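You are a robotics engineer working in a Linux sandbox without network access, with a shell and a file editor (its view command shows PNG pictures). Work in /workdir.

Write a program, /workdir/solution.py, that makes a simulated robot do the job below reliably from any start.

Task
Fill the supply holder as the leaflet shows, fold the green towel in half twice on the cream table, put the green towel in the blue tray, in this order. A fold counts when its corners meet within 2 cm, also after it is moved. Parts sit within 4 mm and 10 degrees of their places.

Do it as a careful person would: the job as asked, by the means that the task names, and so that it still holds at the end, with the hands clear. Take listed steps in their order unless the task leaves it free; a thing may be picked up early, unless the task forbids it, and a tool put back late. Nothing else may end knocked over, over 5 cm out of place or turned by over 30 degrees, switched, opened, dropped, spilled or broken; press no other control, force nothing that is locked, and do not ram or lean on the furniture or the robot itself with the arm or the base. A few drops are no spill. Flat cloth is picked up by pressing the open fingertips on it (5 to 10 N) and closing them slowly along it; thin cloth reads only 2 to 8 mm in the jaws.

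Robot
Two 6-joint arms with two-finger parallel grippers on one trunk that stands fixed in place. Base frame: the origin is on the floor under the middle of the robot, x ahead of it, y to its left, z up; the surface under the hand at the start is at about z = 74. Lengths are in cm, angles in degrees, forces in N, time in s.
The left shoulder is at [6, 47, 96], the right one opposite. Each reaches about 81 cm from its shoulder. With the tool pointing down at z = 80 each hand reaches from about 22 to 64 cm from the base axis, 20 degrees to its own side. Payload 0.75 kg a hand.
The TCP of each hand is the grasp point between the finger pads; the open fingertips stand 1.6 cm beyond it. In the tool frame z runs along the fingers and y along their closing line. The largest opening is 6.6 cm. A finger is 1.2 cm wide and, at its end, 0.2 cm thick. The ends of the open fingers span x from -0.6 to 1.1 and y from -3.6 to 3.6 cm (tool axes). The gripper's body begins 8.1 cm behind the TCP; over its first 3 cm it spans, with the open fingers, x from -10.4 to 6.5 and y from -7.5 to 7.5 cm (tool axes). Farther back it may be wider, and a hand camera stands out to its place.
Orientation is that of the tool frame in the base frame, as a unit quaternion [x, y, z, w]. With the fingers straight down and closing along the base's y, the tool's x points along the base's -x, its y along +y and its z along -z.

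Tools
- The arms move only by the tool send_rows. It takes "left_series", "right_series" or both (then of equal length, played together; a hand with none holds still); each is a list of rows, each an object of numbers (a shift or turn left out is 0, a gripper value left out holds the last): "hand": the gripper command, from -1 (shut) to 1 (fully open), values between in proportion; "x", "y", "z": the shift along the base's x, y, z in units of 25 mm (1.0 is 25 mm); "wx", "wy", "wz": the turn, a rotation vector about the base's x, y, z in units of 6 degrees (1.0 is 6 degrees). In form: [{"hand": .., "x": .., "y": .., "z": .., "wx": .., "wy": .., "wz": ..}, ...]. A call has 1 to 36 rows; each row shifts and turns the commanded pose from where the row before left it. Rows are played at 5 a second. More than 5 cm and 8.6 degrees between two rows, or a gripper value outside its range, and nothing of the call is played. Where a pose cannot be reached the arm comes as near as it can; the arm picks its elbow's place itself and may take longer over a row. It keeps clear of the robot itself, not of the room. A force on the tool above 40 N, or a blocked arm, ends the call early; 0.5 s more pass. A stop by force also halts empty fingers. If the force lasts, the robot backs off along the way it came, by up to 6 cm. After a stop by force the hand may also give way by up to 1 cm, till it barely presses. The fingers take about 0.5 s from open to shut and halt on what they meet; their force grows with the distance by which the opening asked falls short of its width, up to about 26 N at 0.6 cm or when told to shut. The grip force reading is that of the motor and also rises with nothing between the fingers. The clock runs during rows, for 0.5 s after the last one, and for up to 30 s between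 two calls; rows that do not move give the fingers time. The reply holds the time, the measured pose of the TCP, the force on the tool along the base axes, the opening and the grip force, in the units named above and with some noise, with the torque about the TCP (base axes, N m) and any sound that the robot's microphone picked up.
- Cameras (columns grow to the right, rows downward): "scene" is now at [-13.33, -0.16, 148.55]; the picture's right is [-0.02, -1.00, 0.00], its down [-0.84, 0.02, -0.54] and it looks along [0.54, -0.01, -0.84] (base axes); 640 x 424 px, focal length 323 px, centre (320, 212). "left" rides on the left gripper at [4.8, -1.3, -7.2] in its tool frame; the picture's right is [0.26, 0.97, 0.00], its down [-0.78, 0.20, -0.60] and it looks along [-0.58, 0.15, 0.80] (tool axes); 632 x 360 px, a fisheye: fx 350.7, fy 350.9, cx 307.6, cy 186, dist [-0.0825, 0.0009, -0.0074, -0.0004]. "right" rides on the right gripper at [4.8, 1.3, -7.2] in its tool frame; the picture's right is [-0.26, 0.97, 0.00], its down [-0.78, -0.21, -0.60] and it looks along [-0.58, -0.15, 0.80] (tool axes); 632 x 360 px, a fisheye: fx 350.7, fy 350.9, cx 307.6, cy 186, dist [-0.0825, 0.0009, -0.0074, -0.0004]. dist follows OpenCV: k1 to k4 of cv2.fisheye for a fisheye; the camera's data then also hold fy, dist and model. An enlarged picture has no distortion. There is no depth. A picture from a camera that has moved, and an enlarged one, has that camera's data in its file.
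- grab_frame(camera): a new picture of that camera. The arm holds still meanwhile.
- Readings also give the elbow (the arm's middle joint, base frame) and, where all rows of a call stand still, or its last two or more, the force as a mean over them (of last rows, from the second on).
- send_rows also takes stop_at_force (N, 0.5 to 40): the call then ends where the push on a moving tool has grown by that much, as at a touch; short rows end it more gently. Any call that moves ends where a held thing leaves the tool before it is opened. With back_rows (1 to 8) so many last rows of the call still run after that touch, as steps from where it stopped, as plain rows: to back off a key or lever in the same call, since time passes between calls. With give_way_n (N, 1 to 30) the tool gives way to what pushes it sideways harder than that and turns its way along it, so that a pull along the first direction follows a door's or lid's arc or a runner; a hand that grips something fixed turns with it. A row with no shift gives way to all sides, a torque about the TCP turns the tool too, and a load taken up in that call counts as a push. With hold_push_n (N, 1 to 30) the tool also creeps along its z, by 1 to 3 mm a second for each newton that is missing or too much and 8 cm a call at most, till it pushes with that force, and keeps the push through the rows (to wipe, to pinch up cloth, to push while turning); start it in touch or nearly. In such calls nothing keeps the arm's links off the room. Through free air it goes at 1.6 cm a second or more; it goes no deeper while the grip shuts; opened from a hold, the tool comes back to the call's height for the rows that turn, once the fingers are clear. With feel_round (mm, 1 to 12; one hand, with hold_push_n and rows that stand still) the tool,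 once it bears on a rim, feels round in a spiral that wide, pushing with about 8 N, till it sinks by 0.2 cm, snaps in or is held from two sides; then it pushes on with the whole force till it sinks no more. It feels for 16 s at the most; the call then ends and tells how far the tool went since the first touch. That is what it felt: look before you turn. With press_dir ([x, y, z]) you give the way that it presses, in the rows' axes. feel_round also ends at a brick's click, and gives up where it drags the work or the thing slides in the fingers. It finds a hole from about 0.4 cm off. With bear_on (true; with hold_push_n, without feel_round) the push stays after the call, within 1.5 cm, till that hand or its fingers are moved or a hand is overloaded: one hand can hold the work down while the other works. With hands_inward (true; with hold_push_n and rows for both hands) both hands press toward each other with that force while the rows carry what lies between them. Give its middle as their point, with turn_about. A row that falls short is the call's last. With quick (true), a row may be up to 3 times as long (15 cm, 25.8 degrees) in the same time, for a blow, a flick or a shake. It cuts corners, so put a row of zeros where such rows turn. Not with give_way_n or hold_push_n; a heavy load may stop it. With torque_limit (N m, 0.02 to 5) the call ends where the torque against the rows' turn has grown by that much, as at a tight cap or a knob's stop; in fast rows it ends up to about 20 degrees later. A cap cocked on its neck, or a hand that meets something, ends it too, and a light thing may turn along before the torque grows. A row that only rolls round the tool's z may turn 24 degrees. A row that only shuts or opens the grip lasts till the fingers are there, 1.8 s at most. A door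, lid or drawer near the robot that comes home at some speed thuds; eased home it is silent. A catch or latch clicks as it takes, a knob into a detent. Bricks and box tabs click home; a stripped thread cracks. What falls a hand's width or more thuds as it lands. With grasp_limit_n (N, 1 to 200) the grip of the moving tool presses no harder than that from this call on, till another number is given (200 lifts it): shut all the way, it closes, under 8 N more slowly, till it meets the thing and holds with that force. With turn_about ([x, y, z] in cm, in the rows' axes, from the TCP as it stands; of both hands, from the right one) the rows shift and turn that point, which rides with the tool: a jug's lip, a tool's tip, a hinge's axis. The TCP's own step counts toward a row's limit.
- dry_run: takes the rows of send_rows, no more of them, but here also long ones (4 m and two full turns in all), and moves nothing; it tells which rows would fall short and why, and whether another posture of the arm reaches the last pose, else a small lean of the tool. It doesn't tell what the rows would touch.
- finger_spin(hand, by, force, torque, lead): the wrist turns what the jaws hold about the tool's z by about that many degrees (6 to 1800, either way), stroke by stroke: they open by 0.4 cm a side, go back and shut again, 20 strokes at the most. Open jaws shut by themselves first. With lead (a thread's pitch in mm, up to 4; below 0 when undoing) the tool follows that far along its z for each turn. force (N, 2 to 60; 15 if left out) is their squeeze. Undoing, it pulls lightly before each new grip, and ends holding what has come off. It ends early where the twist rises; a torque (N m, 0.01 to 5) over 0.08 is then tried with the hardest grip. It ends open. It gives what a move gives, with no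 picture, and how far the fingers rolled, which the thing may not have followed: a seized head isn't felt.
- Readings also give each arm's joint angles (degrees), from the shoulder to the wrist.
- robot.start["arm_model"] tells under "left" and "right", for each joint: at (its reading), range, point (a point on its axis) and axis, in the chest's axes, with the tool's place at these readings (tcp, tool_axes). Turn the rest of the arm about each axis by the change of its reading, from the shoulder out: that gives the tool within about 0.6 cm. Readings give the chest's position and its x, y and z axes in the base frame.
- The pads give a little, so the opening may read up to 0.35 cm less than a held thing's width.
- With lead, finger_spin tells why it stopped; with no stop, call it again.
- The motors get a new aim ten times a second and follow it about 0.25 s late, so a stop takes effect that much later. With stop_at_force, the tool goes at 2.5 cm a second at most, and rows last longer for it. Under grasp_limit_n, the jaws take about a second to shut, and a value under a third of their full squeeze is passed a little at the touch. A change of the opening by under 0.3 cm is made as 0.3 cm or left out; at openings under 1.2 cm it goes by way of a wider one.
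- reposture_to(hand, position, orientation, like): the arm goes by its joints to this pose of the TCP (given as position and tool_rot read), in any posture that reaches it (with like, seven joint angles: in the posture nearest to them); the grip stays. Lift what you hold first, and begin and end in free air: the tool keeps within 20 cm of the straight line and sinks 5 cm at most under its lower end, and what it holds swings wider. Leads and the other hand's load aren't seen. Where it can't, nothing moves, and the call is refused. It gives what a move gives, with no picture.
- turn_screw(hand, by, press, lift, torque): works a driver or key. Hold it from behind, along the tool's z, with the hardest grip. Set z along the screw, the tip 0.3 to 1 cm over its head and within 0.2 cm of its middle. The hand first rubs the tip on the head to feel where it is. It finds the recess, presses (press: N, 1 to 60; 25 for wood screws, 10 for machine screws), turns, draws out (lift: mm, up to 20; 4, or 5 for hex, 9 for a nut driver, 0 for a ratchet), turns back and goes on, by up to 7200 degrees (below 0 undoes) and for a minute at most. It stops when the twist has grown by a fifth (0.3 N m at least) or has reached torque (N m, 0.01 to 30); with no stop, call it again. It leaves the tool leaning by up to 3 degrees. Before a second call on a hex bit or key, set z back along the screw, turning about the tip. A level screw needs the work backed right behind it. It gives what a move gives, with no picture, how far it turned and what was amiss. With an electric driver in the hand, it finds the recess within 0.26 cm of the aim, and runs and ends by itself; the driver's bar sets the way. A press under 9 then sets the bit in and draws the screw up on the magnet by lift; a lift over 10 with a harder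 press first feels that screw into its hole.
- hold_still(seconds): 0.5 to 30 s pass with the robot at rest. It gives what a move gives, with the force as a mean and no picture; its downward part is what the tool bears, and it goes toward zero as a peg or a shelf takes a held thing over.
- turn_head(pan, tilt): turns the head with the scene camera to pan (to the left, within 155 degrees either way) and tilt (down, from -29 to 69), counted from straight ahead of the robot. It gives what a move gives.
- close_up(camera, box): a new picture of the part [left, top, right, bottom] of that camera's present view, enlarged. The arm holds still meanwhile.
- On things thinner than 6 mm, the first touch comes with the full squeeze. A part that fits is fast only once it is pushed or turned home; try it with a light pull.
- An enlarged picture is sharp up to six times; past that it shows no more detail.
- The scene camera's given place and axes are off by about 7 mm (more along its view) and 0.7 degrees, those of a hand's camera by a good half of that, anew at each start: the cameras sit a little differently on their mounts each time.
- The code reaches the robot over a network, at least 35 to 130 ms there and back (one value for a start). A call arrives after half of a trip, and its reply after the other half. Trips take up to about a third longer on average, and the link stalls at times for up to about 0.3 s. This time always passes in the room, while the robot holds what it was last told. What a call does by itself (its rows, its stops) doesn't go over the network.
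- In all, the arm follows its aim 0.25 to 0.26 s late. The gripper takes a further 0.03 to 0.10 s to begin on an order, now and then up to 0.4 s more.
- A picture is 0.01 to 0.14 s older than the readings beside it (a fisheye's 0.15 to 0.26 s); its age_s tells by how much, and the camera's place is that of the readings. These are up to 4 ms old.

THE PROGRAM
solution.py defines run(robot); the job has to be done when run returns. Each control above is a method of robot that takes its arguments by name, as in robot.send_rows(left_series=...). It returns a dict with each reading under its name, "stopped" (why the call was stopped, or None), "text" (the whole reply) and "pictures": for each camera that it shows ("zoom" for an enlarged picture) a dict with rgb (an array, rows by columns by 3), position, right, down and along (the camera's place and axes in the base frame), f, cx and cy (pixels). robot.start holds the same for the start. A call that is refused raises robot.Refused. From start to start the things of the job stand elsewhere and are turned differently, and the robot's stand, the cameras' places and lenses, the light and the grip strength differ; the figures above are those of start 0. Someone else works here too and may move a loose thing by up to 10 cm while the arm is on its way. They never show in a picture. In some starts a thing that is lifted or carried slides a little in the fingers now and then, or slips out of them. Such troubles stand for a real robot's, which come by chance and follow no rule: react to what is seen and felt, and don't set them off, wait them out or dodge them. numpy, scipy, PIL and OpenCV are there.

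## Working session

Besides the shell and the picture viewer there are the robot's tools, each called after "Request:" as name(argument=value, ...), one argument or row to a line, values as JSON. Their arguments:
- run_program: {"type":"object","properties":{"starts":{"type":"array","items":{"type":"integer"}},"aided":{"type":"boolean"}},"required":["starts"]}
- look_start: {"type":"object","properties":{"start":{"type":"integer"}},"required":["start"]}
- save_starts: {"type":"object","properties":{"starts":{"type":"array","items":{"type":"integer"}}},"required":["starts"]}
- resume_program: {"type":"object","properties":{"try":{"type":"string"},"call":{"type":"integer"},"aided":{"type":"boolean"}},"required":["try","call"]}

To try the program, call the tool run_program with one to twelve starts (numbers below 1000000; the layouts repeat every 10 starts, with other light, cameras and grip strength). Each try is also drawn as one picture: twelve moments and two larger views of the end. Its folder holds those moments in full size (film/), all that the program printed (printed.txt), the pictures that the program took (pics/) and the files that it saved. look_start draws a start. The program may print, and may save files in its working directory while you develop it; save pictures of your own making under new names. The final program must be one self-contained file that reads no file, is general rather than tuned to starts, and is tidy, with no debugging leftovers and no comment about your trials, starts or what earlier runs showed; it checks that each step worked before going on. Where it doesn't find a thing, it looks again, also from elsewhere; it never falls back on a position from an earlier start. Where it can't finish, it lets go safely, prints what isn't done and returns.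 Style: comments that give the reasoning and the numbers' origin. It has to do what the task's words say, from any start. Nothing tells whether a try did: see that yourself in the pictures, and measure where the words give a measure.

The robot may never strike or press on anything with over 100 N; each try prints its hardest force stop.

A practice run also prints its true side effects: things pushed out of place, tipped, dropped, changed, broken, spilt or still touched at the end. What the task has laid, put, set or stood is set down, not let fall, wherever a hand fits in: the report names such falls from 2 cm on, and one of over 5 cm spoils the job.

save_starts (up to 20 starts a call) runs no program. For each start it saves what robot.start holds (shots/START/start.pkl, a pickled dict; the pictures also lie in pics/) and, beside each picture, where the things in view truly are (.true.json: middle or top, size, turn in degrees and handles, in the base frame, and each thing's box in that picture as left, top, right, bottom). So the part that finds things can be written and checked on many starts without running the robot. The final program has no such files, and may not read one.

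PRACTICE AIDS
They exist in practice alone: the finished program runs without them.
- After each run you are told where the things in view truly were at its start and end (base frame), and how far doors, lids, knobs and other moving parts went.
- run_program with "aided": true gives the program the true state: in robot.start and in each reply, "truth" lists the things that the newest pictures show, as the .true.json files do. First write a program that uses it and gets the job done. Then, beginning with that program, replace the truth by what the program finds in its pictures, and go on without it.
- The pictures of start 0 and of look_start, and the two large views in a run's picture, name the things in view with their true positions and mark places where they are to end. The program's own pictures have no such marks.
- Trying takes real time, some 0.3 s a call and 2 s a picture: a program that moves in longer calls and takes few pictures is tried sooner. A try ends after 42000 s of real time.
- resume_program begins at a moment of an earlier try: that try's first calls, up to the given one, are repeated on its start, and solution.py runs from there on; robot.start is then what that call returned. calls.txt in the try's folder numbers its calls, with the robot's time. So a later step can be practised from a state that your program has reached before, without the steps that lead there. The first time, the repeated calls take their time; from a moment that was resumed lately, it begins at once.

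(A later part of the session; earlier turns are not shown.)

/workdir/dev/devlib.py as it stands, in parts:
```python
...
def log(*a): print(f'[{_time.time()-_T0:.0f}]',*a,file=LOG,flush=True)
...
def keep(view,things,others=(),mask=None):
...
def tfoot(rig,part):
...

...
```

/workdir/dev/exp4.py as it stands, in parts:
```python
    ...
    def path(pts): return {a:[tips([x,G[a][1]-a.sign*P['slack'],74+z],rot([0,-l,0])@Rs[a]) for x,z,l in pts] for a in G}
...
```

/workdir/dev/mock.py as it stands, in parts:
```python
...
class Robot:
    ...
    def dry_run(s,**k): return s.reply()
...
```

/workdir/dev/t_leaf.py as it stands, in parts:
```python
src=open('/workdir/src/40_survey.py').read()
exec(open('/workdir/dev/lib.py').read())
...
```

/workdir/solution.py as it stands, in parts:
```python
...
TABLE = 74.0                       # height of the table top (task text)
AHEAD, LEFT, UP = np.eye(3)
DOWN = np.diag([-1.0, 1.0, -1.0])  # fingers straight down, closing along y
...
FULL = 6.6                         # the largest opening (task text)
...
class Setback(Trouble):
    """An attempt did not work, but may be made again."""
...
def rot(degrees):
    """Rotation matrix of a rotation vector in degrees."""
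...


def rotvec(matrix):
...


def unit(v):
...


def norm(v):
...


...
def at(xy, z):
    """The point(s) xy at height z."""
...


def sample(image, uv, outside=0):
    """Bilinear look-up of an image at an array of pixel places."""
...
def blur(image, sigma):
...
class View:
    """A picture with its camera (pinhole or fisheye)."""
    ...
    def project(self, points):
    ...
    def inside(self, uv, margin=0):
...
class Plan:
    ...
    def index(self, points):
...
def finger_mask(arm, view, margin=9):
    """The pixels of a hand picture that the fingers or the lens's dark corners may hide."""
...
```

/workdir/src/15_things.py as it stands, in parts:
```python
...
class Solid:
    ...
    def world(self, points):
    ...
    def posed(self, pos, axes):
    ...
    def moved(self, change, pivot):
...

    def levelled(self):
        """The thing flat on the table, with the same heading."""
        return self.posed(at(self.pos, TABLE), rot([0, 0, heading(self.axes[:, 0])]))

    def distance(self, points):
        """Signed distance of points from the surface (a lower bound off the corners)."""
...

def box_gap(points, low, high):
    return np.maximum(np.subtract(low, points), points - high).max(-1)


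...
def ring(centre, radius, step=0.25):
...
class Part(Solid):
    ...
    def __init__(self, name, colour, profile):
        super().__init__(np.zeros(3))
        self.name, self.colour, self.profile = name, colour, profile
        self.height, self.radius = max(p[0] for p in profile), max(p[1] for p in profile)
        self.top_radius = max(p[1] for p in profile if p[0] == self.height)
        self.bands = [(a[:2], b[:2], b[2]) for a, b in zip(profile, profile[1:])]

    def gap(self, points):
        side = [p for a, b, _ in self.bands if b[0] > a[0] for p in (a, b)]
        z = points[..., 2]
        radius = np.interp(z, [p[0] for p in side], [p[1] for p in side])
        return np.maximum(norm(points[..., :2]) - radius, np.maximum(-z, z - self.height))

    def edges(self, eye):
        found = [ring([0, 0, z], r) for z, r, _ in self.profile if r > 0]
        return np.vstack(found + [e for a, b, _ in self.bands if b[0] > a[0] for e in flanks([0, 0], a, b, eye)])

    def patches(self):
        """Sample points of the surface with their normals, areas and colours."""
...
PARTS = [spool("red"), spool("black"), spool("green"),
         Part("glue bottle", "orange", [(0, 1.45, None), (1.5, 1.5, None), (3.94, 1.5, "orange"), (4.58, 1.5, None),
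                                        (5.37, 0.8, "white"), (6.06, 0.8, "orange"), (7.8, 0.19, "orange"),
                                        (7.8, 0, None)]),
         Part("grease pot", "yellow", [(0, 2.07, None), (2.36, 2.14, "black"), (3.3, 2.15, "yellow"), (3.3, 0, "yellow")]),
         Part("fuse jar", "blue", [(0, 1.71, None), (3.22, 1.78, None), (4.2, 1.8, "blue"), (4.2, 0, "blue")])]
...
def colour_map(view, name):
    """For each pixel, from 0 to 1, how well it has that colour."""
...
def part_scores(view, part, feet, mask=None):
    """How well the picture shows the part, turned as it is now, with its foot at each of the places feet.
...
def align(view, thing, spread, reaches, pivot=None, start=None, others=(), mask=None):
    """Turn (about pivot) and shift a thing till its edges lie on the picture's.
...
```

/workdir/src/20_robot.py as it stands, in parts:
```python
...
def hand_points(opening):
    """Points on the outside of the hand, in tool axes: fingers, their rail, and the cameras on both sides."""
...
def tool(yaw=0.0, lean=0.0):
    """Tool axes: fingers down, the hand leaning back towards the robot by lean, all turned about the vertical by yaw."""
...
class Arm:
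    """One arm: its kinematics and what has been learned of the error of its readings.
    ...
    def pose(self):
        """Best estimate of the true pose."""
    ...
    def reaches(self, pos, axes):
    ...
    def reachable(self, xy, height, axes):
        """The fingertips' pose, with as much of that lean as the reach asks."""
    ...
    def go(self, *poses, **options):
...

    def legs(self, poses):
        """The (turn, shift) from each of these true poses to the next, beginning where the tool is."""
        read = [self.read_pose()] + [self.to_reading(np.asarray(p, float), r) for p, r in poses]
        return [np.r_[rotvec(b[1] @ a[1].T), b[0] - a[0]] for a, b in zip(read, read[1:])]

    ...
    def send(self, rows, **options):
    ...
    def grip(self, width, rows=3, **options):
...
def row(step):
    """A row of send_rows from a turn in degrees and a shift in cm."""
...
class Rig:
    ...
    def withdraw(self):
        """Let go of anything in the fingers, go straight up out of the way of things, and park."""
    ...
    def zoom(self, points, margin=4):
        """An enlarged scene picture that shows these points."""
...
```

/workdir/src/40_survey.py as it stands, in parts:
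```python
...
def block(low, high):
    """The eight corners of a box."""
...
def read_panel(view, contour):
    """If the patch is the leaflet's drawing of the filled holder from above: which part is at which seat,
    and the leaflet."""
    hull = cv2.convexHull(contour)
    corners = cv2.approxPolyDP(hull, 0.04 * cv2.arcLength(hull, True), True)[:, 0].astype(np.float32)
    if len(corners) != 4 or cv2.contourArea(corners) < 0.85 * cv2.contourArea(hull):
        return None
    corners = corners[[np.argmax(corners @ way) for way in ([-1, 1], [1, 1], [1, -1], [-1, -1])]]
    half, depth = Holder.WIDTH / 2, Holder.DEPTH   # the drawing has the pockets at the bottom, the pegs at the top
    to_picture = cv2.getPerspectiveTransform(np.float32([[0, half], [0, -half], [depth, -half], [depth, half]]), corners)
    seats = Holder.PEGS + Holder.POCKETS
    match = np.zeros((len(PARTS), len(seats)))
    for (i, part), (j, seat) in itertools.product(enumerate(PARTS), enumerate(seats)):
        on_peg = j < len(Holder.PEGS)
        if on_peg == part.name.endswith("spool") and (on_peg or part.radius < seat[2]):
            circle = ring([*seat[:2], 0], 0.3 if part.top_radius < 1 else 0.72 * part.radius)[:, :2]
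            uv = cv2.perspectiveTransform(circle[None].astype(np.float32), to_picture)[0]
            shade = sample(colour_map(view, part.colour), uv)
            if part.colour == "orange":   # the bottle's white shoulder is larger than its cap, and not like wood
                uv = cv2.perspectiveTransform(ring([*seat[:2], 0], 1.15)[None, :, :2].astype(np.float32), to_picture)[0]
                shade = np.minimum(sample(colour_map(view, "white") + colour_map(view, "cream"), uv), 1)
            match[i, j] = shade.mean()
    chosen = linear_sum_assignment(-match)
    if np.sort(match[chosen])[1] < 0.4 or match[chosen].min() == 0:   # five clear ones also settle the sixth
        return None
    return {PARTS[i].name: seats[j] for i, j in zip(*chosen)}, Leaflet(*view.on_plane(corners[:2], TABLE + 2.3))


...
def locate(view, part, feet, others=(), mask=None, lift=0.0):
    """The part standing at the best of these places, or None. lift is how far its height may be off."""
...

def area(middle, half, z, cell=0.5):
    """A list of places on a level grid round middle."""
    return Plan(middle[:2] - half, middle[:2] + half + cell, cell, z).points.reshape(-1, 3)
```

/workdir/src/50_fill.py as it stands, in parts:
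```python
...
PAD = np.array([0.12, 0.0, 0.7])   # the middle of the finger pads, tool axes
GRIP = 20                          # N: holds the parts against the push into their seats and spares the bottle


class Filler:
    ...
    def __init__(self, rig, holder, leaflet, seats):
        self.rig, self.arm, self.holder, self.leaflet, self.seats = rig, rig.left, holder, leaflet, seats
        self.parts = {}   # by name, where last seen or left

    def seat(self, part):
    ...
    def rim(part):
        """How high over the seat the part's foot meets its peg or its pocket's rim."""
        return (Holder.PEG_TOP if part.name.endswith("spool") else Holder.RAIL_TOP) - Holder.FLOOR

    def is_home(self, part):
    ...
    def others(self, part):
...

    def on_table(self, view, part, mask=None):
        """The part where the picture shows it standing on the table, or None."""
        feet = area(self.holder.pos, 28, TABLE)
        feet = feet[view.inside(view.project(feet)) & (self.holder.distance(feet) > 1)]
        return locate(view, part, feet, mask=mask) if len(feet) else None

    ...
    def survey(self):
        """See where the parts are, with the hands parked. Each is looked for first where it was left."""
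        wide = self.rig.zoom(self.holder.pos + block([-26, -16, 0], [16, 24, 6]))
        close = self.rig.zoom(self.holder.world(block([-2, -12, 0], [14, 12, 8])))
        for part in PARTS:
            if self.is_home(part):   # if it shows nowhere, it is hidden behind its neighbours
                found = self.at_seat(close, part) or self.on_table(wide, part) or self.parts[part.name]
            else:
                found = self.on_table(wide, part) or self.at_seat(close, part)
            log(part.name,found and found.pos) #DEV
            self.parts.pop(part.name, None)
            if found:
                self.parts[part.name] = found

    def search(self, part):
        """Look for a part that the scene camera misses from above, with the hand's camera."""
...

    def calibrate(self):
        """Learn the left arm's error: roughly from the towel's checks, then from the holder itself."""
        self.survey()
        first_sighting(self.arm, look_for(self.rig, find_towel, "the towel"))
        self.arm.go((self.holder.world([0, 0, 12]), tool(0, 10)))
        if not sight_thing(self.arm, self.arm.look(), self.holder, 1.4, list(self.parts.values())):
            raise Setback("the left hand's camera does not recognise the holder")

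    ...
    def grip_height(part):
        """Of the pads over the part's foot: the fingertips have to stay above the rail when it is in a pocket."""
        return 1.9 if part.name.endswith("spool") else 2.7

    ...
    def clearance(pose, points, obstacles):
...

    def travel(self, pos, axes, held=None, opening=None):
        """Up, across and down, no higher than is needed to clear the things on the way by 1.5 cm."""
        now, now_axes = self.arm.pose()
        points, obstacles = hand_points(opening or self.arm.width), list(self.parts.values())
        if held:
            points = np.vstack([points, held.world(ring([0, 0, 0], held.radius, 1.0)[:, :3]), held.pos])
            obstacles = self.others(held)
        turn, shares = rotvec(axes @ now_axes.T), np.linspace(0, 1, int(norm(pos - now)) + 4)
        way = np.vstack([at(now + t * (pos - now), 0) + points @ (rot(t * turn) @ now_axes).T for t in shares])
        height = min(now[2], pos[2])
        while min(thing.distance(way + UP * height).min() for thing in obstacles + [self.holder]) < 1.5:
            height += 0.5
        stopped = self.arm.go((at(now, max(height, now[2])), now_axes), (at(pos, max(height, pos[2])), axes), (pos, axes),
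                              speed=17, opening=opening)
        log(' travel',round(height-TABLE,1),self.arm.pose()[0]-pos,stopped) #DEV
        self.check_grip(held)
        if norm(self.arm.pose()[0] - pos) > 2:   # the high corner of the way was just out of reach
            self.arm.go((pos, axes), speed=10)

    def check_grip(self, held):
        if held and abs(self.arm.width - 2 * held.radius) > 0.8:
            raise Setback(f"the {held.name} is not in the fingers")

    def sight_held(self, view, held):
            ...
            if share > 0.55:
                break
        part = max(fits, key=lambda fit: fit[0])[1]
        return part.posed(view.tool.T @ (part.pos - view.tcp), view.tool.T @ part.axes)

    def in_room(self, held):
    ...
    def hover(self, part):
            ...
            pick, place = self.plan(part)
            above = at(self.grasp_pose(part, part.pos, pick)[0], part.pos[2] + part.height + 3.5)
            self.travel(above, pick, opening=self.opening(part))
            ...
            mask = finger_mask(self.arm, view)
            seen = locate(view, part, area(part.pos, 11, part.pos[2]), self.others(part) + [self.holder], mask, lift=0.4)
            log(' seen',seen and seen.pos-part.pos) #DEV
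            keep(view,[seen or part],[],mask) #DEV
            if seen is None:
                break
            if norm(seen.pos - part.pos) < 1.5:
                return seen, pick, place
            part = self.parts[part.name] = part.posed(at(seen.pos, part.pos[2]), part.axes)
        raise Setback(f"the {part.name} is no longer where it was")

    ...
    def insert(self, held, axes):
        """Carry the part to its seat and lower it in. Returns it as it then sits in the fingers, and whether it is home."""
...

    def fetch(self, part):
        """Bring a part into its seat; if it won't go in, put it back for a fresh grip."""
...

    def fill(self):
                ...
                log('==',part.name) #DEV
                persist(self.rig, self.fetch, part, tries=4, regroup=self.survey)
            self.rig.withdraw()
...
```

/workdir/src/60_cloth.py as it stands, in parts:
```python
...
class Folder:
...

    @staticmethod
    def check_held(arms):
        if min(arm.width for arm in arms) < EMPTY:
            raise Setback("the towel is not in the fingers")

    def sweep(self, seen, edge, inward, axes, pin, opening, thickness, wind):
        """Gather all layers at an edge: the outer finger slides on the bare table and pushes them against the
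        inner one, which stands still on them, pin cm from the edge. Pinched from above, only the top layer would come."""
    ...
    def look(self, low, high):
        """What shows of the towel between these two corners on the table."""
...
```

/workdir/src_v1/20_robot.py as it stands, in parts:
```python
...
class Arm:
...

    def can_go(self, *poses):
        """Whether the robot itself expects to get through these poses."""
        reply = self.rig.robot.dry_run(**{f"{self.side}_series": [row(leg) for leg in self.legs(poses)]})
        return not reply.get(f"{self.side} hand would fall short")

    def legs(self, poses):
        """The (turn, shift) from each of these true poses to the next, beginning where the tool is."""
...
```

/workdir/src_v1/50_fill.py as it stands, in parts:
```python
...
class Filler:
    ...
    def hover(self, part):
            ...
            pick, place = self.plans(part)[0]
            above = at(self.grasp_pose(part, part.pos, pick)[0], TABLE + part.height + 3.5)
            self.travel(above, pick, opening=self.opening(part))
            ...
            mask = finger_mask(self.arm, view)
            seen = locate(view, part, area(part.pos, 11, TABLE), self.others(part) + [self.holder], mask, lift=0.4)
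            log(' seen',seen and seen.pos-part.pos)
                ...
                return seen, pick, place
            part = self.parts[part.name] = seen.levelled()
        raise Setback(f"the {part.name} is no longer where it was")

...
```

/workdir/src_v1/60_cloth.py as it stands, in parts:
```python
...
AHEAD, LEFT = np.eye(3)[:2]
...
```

View /tmp/m.png

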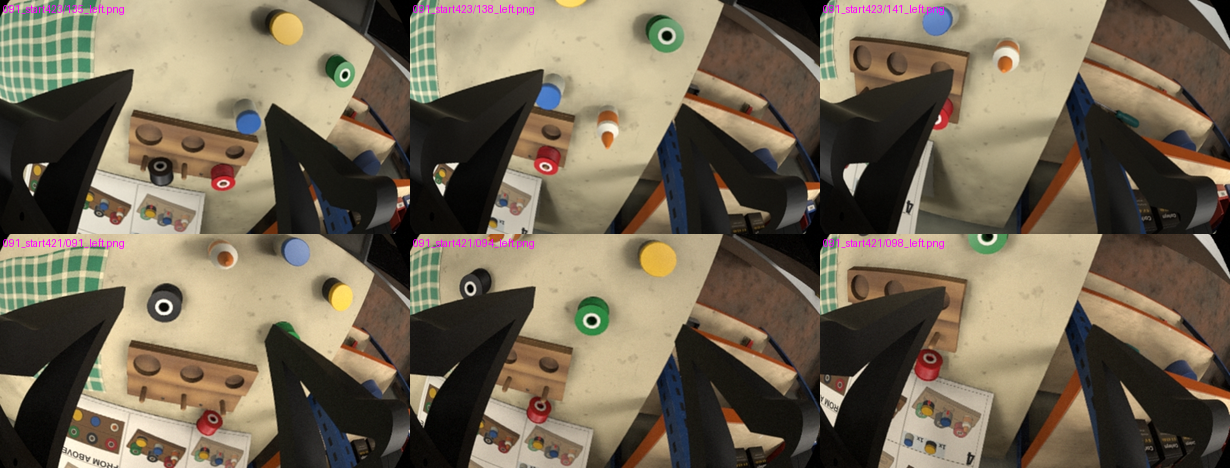

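```bash
cd /workdir; cp src/50_fill.py dev/fill_091.py; cp src/60_cloth.py dev/cloth_091.py
cat > dev/ed.py <<'EOF'
def edit(path,pairs):
    s=open(path).read()
    for a,b in pairs:
        if isinstance(a,tuple):
            i=s.index(a[0]); j=s.index(a[1],i) if a[1] else len(s); s=s[:i]+b+s[j:]
        else:
            assert s.count(a)==1,(path,s.count(a),a); s=s.replace(a,b)
    open(path,'w').write(s)
EOF
python3 - <<'EOF'
import sys; sys.path.insert(0,'dev')
from ed import edit
edit('src/15_things.py',[
('''def box_gap(''','''class TableTop(Solid):
    def gap(self, points):
        return points[..., 2]


def box_gap('''),
('''for a, b in zip(profile, profile[1:])]

''','''for a, b in zip(profile, profile[1:])]
        self.waist = min(self.height / 2, 2.9)   # the middle of its round body
        self.is_spool = name.endswith("spool")

    @property
    def middle(self):
        return self.world([0, 0, self.waist])

    def rims(self):
        """Points round each of its rims, as it is now placed."""
        return self.world(np.vstack([ring([0, 0, z], r, 1.0)[:, :3] for z, r, _ in self.profile if r > 0]))

''')])
edit('src/20_robot.py',[('''    def legs(self, poses):''','''    def can_go(self, *poses):
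        """Whether the robot itself expects to get through these poses."""
        reply = self.rig.robot.dry_run(**{f"{self.side}_series": [row(leg) for leg in self.legs(poses)]})
        return not reply.get(f"{self.side} hand would fall short")

    def legs(self, poses):''')])
edit('src/40_survey.py',[('part.name.endswith("spool")','part.is_spool'),
('''def area(middle''','''# How a fallen part may come to rest: on either end, on its side, or leaning on something.
ATTITUDES = [np.eye(3), rot([180, 0, 0])] + [rot([0, 0, yaw]) @ rot([0, tilt, 0]) for tilt, step in
                                             ((30, 45), (60, 30), (90, 20), (120, 30)) for yaw in range(0, 360, step)]


def locate_fallen(view, part, middles, others=(), mask=None, depth=0.6):
    """The part in any attitude, with its middle at the best of these places, or None. depth is how far
    its height may be off."""
    pixels = view.focal[0] / norm(middles.mean(0) - view.pos)   # per cm
    middles = middles[sample(blur(colour_map(view, part.colour), pixels), view.project(middles)) > 0.05]
    guesses, fits = [], []
    for axes in ATTITUDES:
        turned = part.posed(-part.waist * axes[:, 2], axes)
        feet = turned.pos + middles[middles[:, 2] + turned.rims()[:, 2].min() > TABLE - 0.8]
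        if len(feet):
            scores = part_scores(view, turned, feet, mask)
            guesses.append((scores.max(), part.posed(feet[scores.argmax()], axes)))
    for _, guess in sorted(guesses, key=lambda guess: -guess[0])[:12]:
        change, share = align(view, guess, [12, 12, 12, 0.6, 0.6, depth], [max(k * pixels, 2) for k in (0.6, 0.4, 0.25, 0.15, 0.1, 0.05)],
                              guess.middle, others=others, mask=mask)
        fit = guess.moved(change, guess.middle)
        fits.append((share * part_scores(view, fit, fit.pos[None], mask)[0], fit))
    merit, fit = max(fits, key=lambda fit: fit[0], default=(0, None))
    log('  fallen',len(middles),[round(g,2) for g in sorted(g[0] for g in guesses)[::-1][:3]],[round(f,2) for f in sorted(f[0] for f in fits)[::-1][:3]],fit and (fit.middle,fit.axes[:,2])) #DEV
    return fit if merit > 0.2 else None


def area(middle''')])
edit('src/50_fill.py',[
('''spares the bottle
''','''spares the bottle
LEANS = np.arange(-35, 51, 5)      # of a hand just over the table: beyond these, its cameras would touch it
'''),
('''last seen or left
''','''last seen or left standing
        self.refuted = []   # places at which the hand's camera did not find a part standing
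        self.spots = []   # places known to be on the table
'''),
('Holder.PEG_TOP if part.name.endswith("spool") else','Holder.PEG_TOP if part.is_spool else'),
('1.9 if part.name.endswith("spool") else','1.9 if part.is_spool else'),
(('    def on_table(self','    def calibrate('),'''    def wide_view(self):
        return self.rig.zoom(self.holder.pos + block([-26, -16, 0], [16, 24, 6]))

    def survey(self):
        """See which parts stand on the table and which in their seats, with the hands parked."""
        wide, close = self.wide_view(), self.rig.zoom(self.holder.world(block([-2, -12, 0], [14, 12, 8])))
        feet = area(self.holder.pos, 28, TABLE)
        feet = feet[wide.inside(wide.project(feet)) & (self.holder.distance(feet) > 1)]
        for part in PARTS:
            seat, was_home = self.seat(part), self.is_home(part)
            self.parts.pop(part.name, None)
            found = None if was_home else locate(wide, part, feet)
            log(part.name,found and found.pos) #DEV
            if found and all(norm(found.pos - place) > 1 for place in self.refuted):
                self.parts[part.name] = found
                continue
            # On its seat's rim, a part seems to stand a centimetre or more off. One that was felt to go home
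            # and does not show at all is hidden behind its neighbours.
            found = locate(close, part, area(seat, 3.5, seat[2]), self.others(part) + [self.holder])
            log('CHECK',part.name,found and found.pos-seat,tfoot(self.rig,part)) #DEV
            if norm(found.pos - seat) < 0.6 if found else was_home:
                self.parts[part.name] = part.posed(seat, np.eye(3))

'''),
('''        self.survey()
        first_sighting''','''        self.survey()
        self.spots = [(a.pos + b.pos) / 2 for a, b in itertools.combinations_with_replacement(self.parts.values(), 2)]
        first_sighting'''),
('''    @staticmethod
    def opening(part):''','''    @staticmethod
    def span(held):
        """How wide a part is between the fingers: across its body, or from end to end."""
        return 2 * held.radius if abs(held.axes[1, 2]) < 0.7 else held.height

    @staticmethod
    def opening(part):'''),
('''held.world(ring([0, 0, 0], held.radius, 1.0)[:, :3]), held.pos])''','''held.rims(), held.pos])'''),
('for thing in obstacles + [self.holder]) < 1.5:','for thing in obstacles + [self.holder, TOP]) < 1.5:'),
('''LEANS =''','''TOP = TableTop(TABLE * UP)
LEANS ='''),
('abs(self.arm.width - 2 * held.radius) > 0.8','abs(self.arm.width - self.span(held)) > 0.8'),
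('part.pos[2] + part.height + 3.5)','TABLE + part.height + 3.5)'),
('area(part.pos, 11, part.pos[2]), self.others','area(part.pos, 11, TABLE), self.others'),
('''            if seen is None:
                break
''','''            if seen is None:
                self.refuted.append(part.pos)
                break
'''),
('part = self.parts[part.name] = part.posed(at(seen.pos, part.pos[2]), part.axes)','part = self.parts[part.name] = seen.levelled()'),
('''    def fetch(self, part):''','''    def spot_fallen(self, part):
        """Roughly where a part is that stands neither on the table nor in its seat. If the scene camera
        misses it, the hand's camera looks from above."""
        places = area(self.holder.pos, 28, TABLE + 2.3, 1.0)
        places = places[np.min([thing.distance(places) for thing in self.others(part) + [self.leaflet]], axis=0) > 1]
        found = locate_fallen(self.wide_view(), part, places, depth=0.2)
        for offset in ([-12, -4, 0], [-12, 10, 0], [-22, 4, 0]):
            if not found:
                self.arm.go(self.arm.reachable(self.holder.pos + offset, 20, DOWN), speed=17, opening=FULL)
                view = self.arm.look()
                found = locate_fallen(view, part, places, mask=finger_mask(self.arm, view), depth=0.3)
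        if not found:
            raise Setback(f"cannot find the {part.name}")
        return found

    @staticmethod
    def righting(held):
        """The lean of the hand that brings a held part nearest to upright, and how many degrees are then left."""
        ups = np.array([(tool(0, lean) @ held.axes)[2, 2] for lean in LEANS]).clip(-1, 1)
        left = np.degrees(np.arccos(np.abs(ups) if held.is_spool else ups))   # a spool's ends are alike
        best = np.argmin(left + 0.2 * np.abs(LEANS))
        return LEANS[best], left[best]

    def first_reachable(self, choices, part):
        """The best of these (merit, pose) that the arm gets to from above, its wrist staying over the table."""
        limit = self.arm.shoulder[1] + 11
        poses = [pose for _, pose in sorted(choices, key=lambda choice: -choice[0])
                 if (pose[0] - Arm.WRIST * pose[1][:, 2])[1] < limit]
        likely = (pose for pose in poses if self.arm.reaches(*pose) and self.arm.reaches(pose[0] + 5 * UP, pose[1]))
        for pos, axes in itertools.islice(likely, 15):
            if self.arm.can_go((pos + 5 * UP, axes), (pos, axes)):
                return pos, axes
        raise Setback(f"the {part.name} is out of reach")

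    def grasp_fallen(self, part):
        """A pose for gripping a part in any attitude: with room for the hand, and so that a turn of the wrist
        can right it. If only its ends can be gripped, it is laid on a free spot and righted from there."""
        up, now, choices = part.axes[:, 2], self.arm.pose()[1], []
        obstacles = self.others(part) + [self.holder, self.leaflet, TOP]
        for yaw, lean, back in itertools.product(range(-120, 121, 10), range(-40, 51, 10), (0, 15, 30)):
            axes = rot([0, -back, 0]) @ tool(yaw, lean)
            along = axes[:, 1] @ up
            if not 0.1 < abs(along) < 0.99:
                closing = up * np.sign(along) if abs(along) > 0.5 else unit(axes[:, 1] - along * up)
                axes = rot(np.degrees(np.cross(axes[:, 1], closing))) @ axes
                pos = part.middle - axes @ PAD
                held = part.in_hand(pos, axes)
                if self.span(held) + SLACK < FULL:
                    points = hand_points(self.span(held) + SLACK)
                    room = self.clearance((pos, axes), np.vstack([points, points - 3 * UP]), obstacles)
                    merit = 2 * min(room, 0.5) - self.righting(held)[1] / 50 + axes[2, 2] * -0.5 - norm(rotvec(axes @ now.T)) / 400
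                    choices.append((merit, (pos, axes)))
        return self.first_reachable(choices, part)

    def free_spot(self, held):
        """The pose for setting a held part on the table, as nearly upright as may be and with room round it."""
        lean, now, choices = self.righting(held)[0], self.arm.pose()[1], []
        obstacles, points = self.others(held) + [self.holder, self.leaflet], hand_points(self.span(held) + SLACK)
        for spot, yaw in itertools.product(self.spots, range(-120, 121, 20)):
            axes = tool(yaw, lean)
            pos = at(spot - axes @ held.middle, TABLE - (held.rims() @ axes[2]).min())
            room = min(self.clearance((pos, axes), points, obstacles), self.clearance((pos, axes), held.rims(), obstacles) - 1.5)
            cramped = max(30 - norm(pos - Arm.WRIST * axes[:, 2] - self.arm.shoulder), 0)
            choices.append((min(room, 1.5) - norm(rotvec(axes @ now.T)) / 300 - cramped / 10, (pos, axes)))
        return self.first_reachable(choices, held)

    def stand_up(self, part):
        """Take up a fallen part and set it on a free spot. Short of upright by 25 degrees, it still tips onto its foot."""
        arm, part = self.arm, self.spot_fallen(part)
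        for reach in (2.1, 1.4):
            pos, axes = self.grasp_fallen(part)
            self.travel(pos - 6 * axes[:, 2], axes, opening=FULL, avoid=[part])
            view = arm.look()
            near = part.middle + list(itertools.product(np.arange(-reach, reach + 0.1, 0.7), repeat=3))
            seen = locate_fallen(view, part, near, self.others(part) + [self.holder], finger_mask(arm, view))
            log('  true',tpose(self.rig,part),'tool',rotvec(axes@DOWN.T)); keep(view,[seen or part],[],finger_mask(arm,view)) #DEV
            if not seen:
                raise Setback(f"the hand's camera does not recognise the {part.name}")
            part = seen
        pos, axes = self.grasp_fallen(part)
        held = part.in_hand(pos, axes)
        arm.go((pos - 6 * axes[:, 2], axes), (pos - 3.5 * axes[:, 2], axes), speed=8, opening=self.span(held) + SLACK)
        for back in (1.2, 0):
            arm.go((pos - back * axes[:, 2], axes), speed=4)
        held = part.in_hand(*arm.pose())
        held.pos = held.pos - held.middle * LEFT   # the closing jaws centre it
        arm.grip(0, rows=5, grasp_limit_n=GRIP)
        log('  regrip',arm.width,self.span(held),arm.pose()[0]-pos,'tool',rotvec(axes@DOWN.T),self.righting(held)) #DEV
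        self.check_grip(held)
        pos, axes = self.free_spot(held)
        self.travel(pos + 2 * UP, axes, held)
        arm.go((pos + 0.8 * UP, axes), speed=5)
        arm.send([{}] * 5, hold_push_n=3, press_dir=[0, 0, -1], bear_on=True)
        log('  stood',arm.pose()[0]-pos,pos,rotvec(axes@DOWN.T)); keep(arm.look(),[self.in_room(held)]); log('  true',tpose(self.rig,part)) #DEV
        arm.grip(self.span(held) + SLACK)
        tcp, axes = arm.pose()
        arm.go((tcp - 6 * axes[:, 2] + UP, axes), speed=8)

    def fetch(self, part):'''),
('''GRIP = 20 ''','''SLACK = 1.6                        # how much wider than a fallen part the fingers open
GRIP = 20 '''),
('''        if self.is_home(part):
            return
        if part.name not in self.parts:
            self.search(part)
''','''        if self.is_home(part):
            return
        if part.name not in self.parts:
            self.stand_up(part)
            self.rig.withdraw()
            self.survey()
        if part.name not in self.parts:
            raise Setback(f"the {part.name} does not stand upright")
'''),
('tries=4, regroup','tries=6, regroup'),
('def travel(self, pos, axes, held=None, opening=None):','def travel(self, pos, axes, held=None, opening=None, avoid=()):'),
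('hand_points(opening or self.arm.width), list(self.parts.values())','hand_points(opening or self.arm.width), [*self.parts.values(), *avoid]'),
('''        part = max(fits, key=lambda fit: fit[0])[1]
        return part.posed(view.tool.T @ (part.pos - view.tcp), view.tool.T @ part.axes)
''','''        return max(fits, key=lambda fit: fit[0])[1].in_hand(view.tcp, view.tool)
'''),
])
edit('src/15_things.py',[('''    def levelled(self):''','''    def in_hand(self, tcp, axes):
        """The thing in the axes of a tool at this pose."""
        return self.posed(axes.T @ (self.pos - tcp), axes.T @ self.axes)

    def levelled(self):''')])
EOF
cat >> dev/devlib.py <<'EOF'
def tpose(rig,part):
    t=next((t for t in rig.state.get('truth',[]) if all(w in t['name'] for w in part.name.split())),None)
    return t and {k:t[k] for k in t if k not in('name','size','box','handles')}
EOF
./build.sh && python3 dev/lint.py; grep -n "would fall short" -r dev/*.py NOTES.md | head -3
cat > dev/t_fall.py <<'EOF'
import json,sys,os,time,numpy as np,cv2
from PIL import Image
os.makedirs('/tmp/mock',exist_ok=True); src=open('/workdir/solution.py').read(); os.chdir('/tmp/mock')
G={'__name__':'sol'}; exec(compile(src,'solution.py','exec'),G); globals().update({k:v for k,v in G.items() if not k.startswith('__')}); G['log']=print
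def load(p):
    d=json.load(open(f'/workdir/runs/{p}.json')); d['rgb']=np.array(Image.open(f'/workdir/runs/{p}.png').convert('RGB')); return View(d)
if __name__=='__main__':
  for p,k in (('091_start423/pics/147_zoom',1),('091_start421/pics/104_zoom',0),('091_start423/pics/135_left',1),('091_start421/pics/091_left',0),('091_start421/pics/094_left',0),('091_start423/pics/147_zoom',3),('091_start423/pics/147_zoom',4),('091_start423/pics/147_zoom',5),('091_start423/pics/147_zoom',2)):
    v=load(p); t=time.time(); pl=area(np.array([49,36,0]),28,TABLE+2.3,1.0); pl=pl[pl[:,0]<66]
    f=locate_fallen(v,PARTS[k],pl,depth=0.2); print(p,k,time.time()-t); keep(v,[f] if f else [])
EOF
python3 dev/t_fall.py; python3 mont.py /tmp/m.png 3 0.7 /tmp/mock/k00[1-9].jpg
```

```text
undefined {'CAL'}
unused ['run', 'st', 'fold_err', 'tpart', 'loadcal', 'saveview', 'after', 'cloth_only', 'rel']
self? set()
dev/robot_086.py:168:        return not reply.get(f"{self.side} hand would fall short")
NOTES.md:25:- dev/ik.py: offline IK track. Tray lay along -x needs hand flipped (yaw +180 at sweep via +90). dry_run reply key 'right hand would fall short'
  fallen 598 [np.float64(0.83), np.float64(0.83), np.float64(0.81)] [np.float64(0.5), np.float64(0.34), np.float64(0.33)] (array([31.94, 63.98, 76.29]), array([ 0.85, -0.  ,  0.53]))
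091_start423/pics/147_zoom 1 1.2140119075775146
  fallen 54 [np.float64(nan), np.float64(0.82), np.float64(0.82)] [np.float64(0.3), np.float64(0.28), np.float64(0.27)] (array([62.11, 40.39, 76.33]), array([ 0.05, -0.91, -0.41]))
091_start421/pics/104_zoom 0 0.5900230407714844
  fallen 1125 [np.float64(nan), np.float64(nan), np.float64(nan)] [np.float64(0.53), np.float64(0.45), np.float64(0.38)] (array([23.8 , 52.56, 76.38]), array([ 0.99, -0.01, -0.14]))
091_start423/pics/135_left 1 2.131683588027954
  fallen 76 [np.float64(nan), np.float64(0.84), np.float64(0.81)] [np.float64(0.4), np.float64(0.36), np.float64(0.35)] (array([63.46, 43.09, 76.21]), array([ 0.58, -0.58,  0.57]))
091_start421/pics/091_left 0 0.5910921096801758
  fallen 49 [np.float64(0.77), np.float64(0.75), np.float64(nan)] [np.float64(0.36), np.float64(0.29), np.float64(0.28)] (array([61.28, 43.9 , 76.29]), array([ 0.98, -0.17, -0.1 ]))
091_start421/pics/094_left 0 0.5373756885528564
  fallen 269 [np.float64(0.94), np.float64(0.81), np.float64(0.77)] [np.float64(0.76), np.float64(0.22), np.float64(0.22)] (array([49.02, 49.9 , 76.27]), array([-0.02,  0.  ,  1.  ]))
091_start423/pics/147_zoom 3 0.9241719245910645
  fallen 42 [np.float64(0.81), np.float64(0.75), np.float64(0.7)] [np.float64(0.68), np.float64(0.52), np.float64(0.33)] (array([31.19, 40.42, 76.28]), array([-0.04, -0.01,  1.  ]))
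091_start423/pics/147_zoom 4 0.5393431186676025
  fallen 137 [np.float64(1.0), np.float64(1.0), np.float64(0.99)] [np.float64(0.61), np.float64(0.57), np.float64(0.53)] (array([46.34, 41.08, 76.31]), array([-0.43, -0.31,  0.85]))
091_start423/pics/147_zoom 5 0.5548825263977051
  fallen 248 [np.float64(0.84), np.float64(0.83), np.float64(0.8)] [np.float64(0.53), np.float64(0.3), np.float64(0.25)] (array([38.99, 11.01, 76.3 ]), array([ 0.06, -0.99, -0.12]))
091_start423/pics/147_zoom 2 0.7748579978942871
solution.py:369: RuntimeWarning: invalid value encountered in divide
  score *= ((weights * match)[:, own].sum(1) + 0.007 * whole) / (weights[:, own].sum(1) + 0.01 * whole)
```

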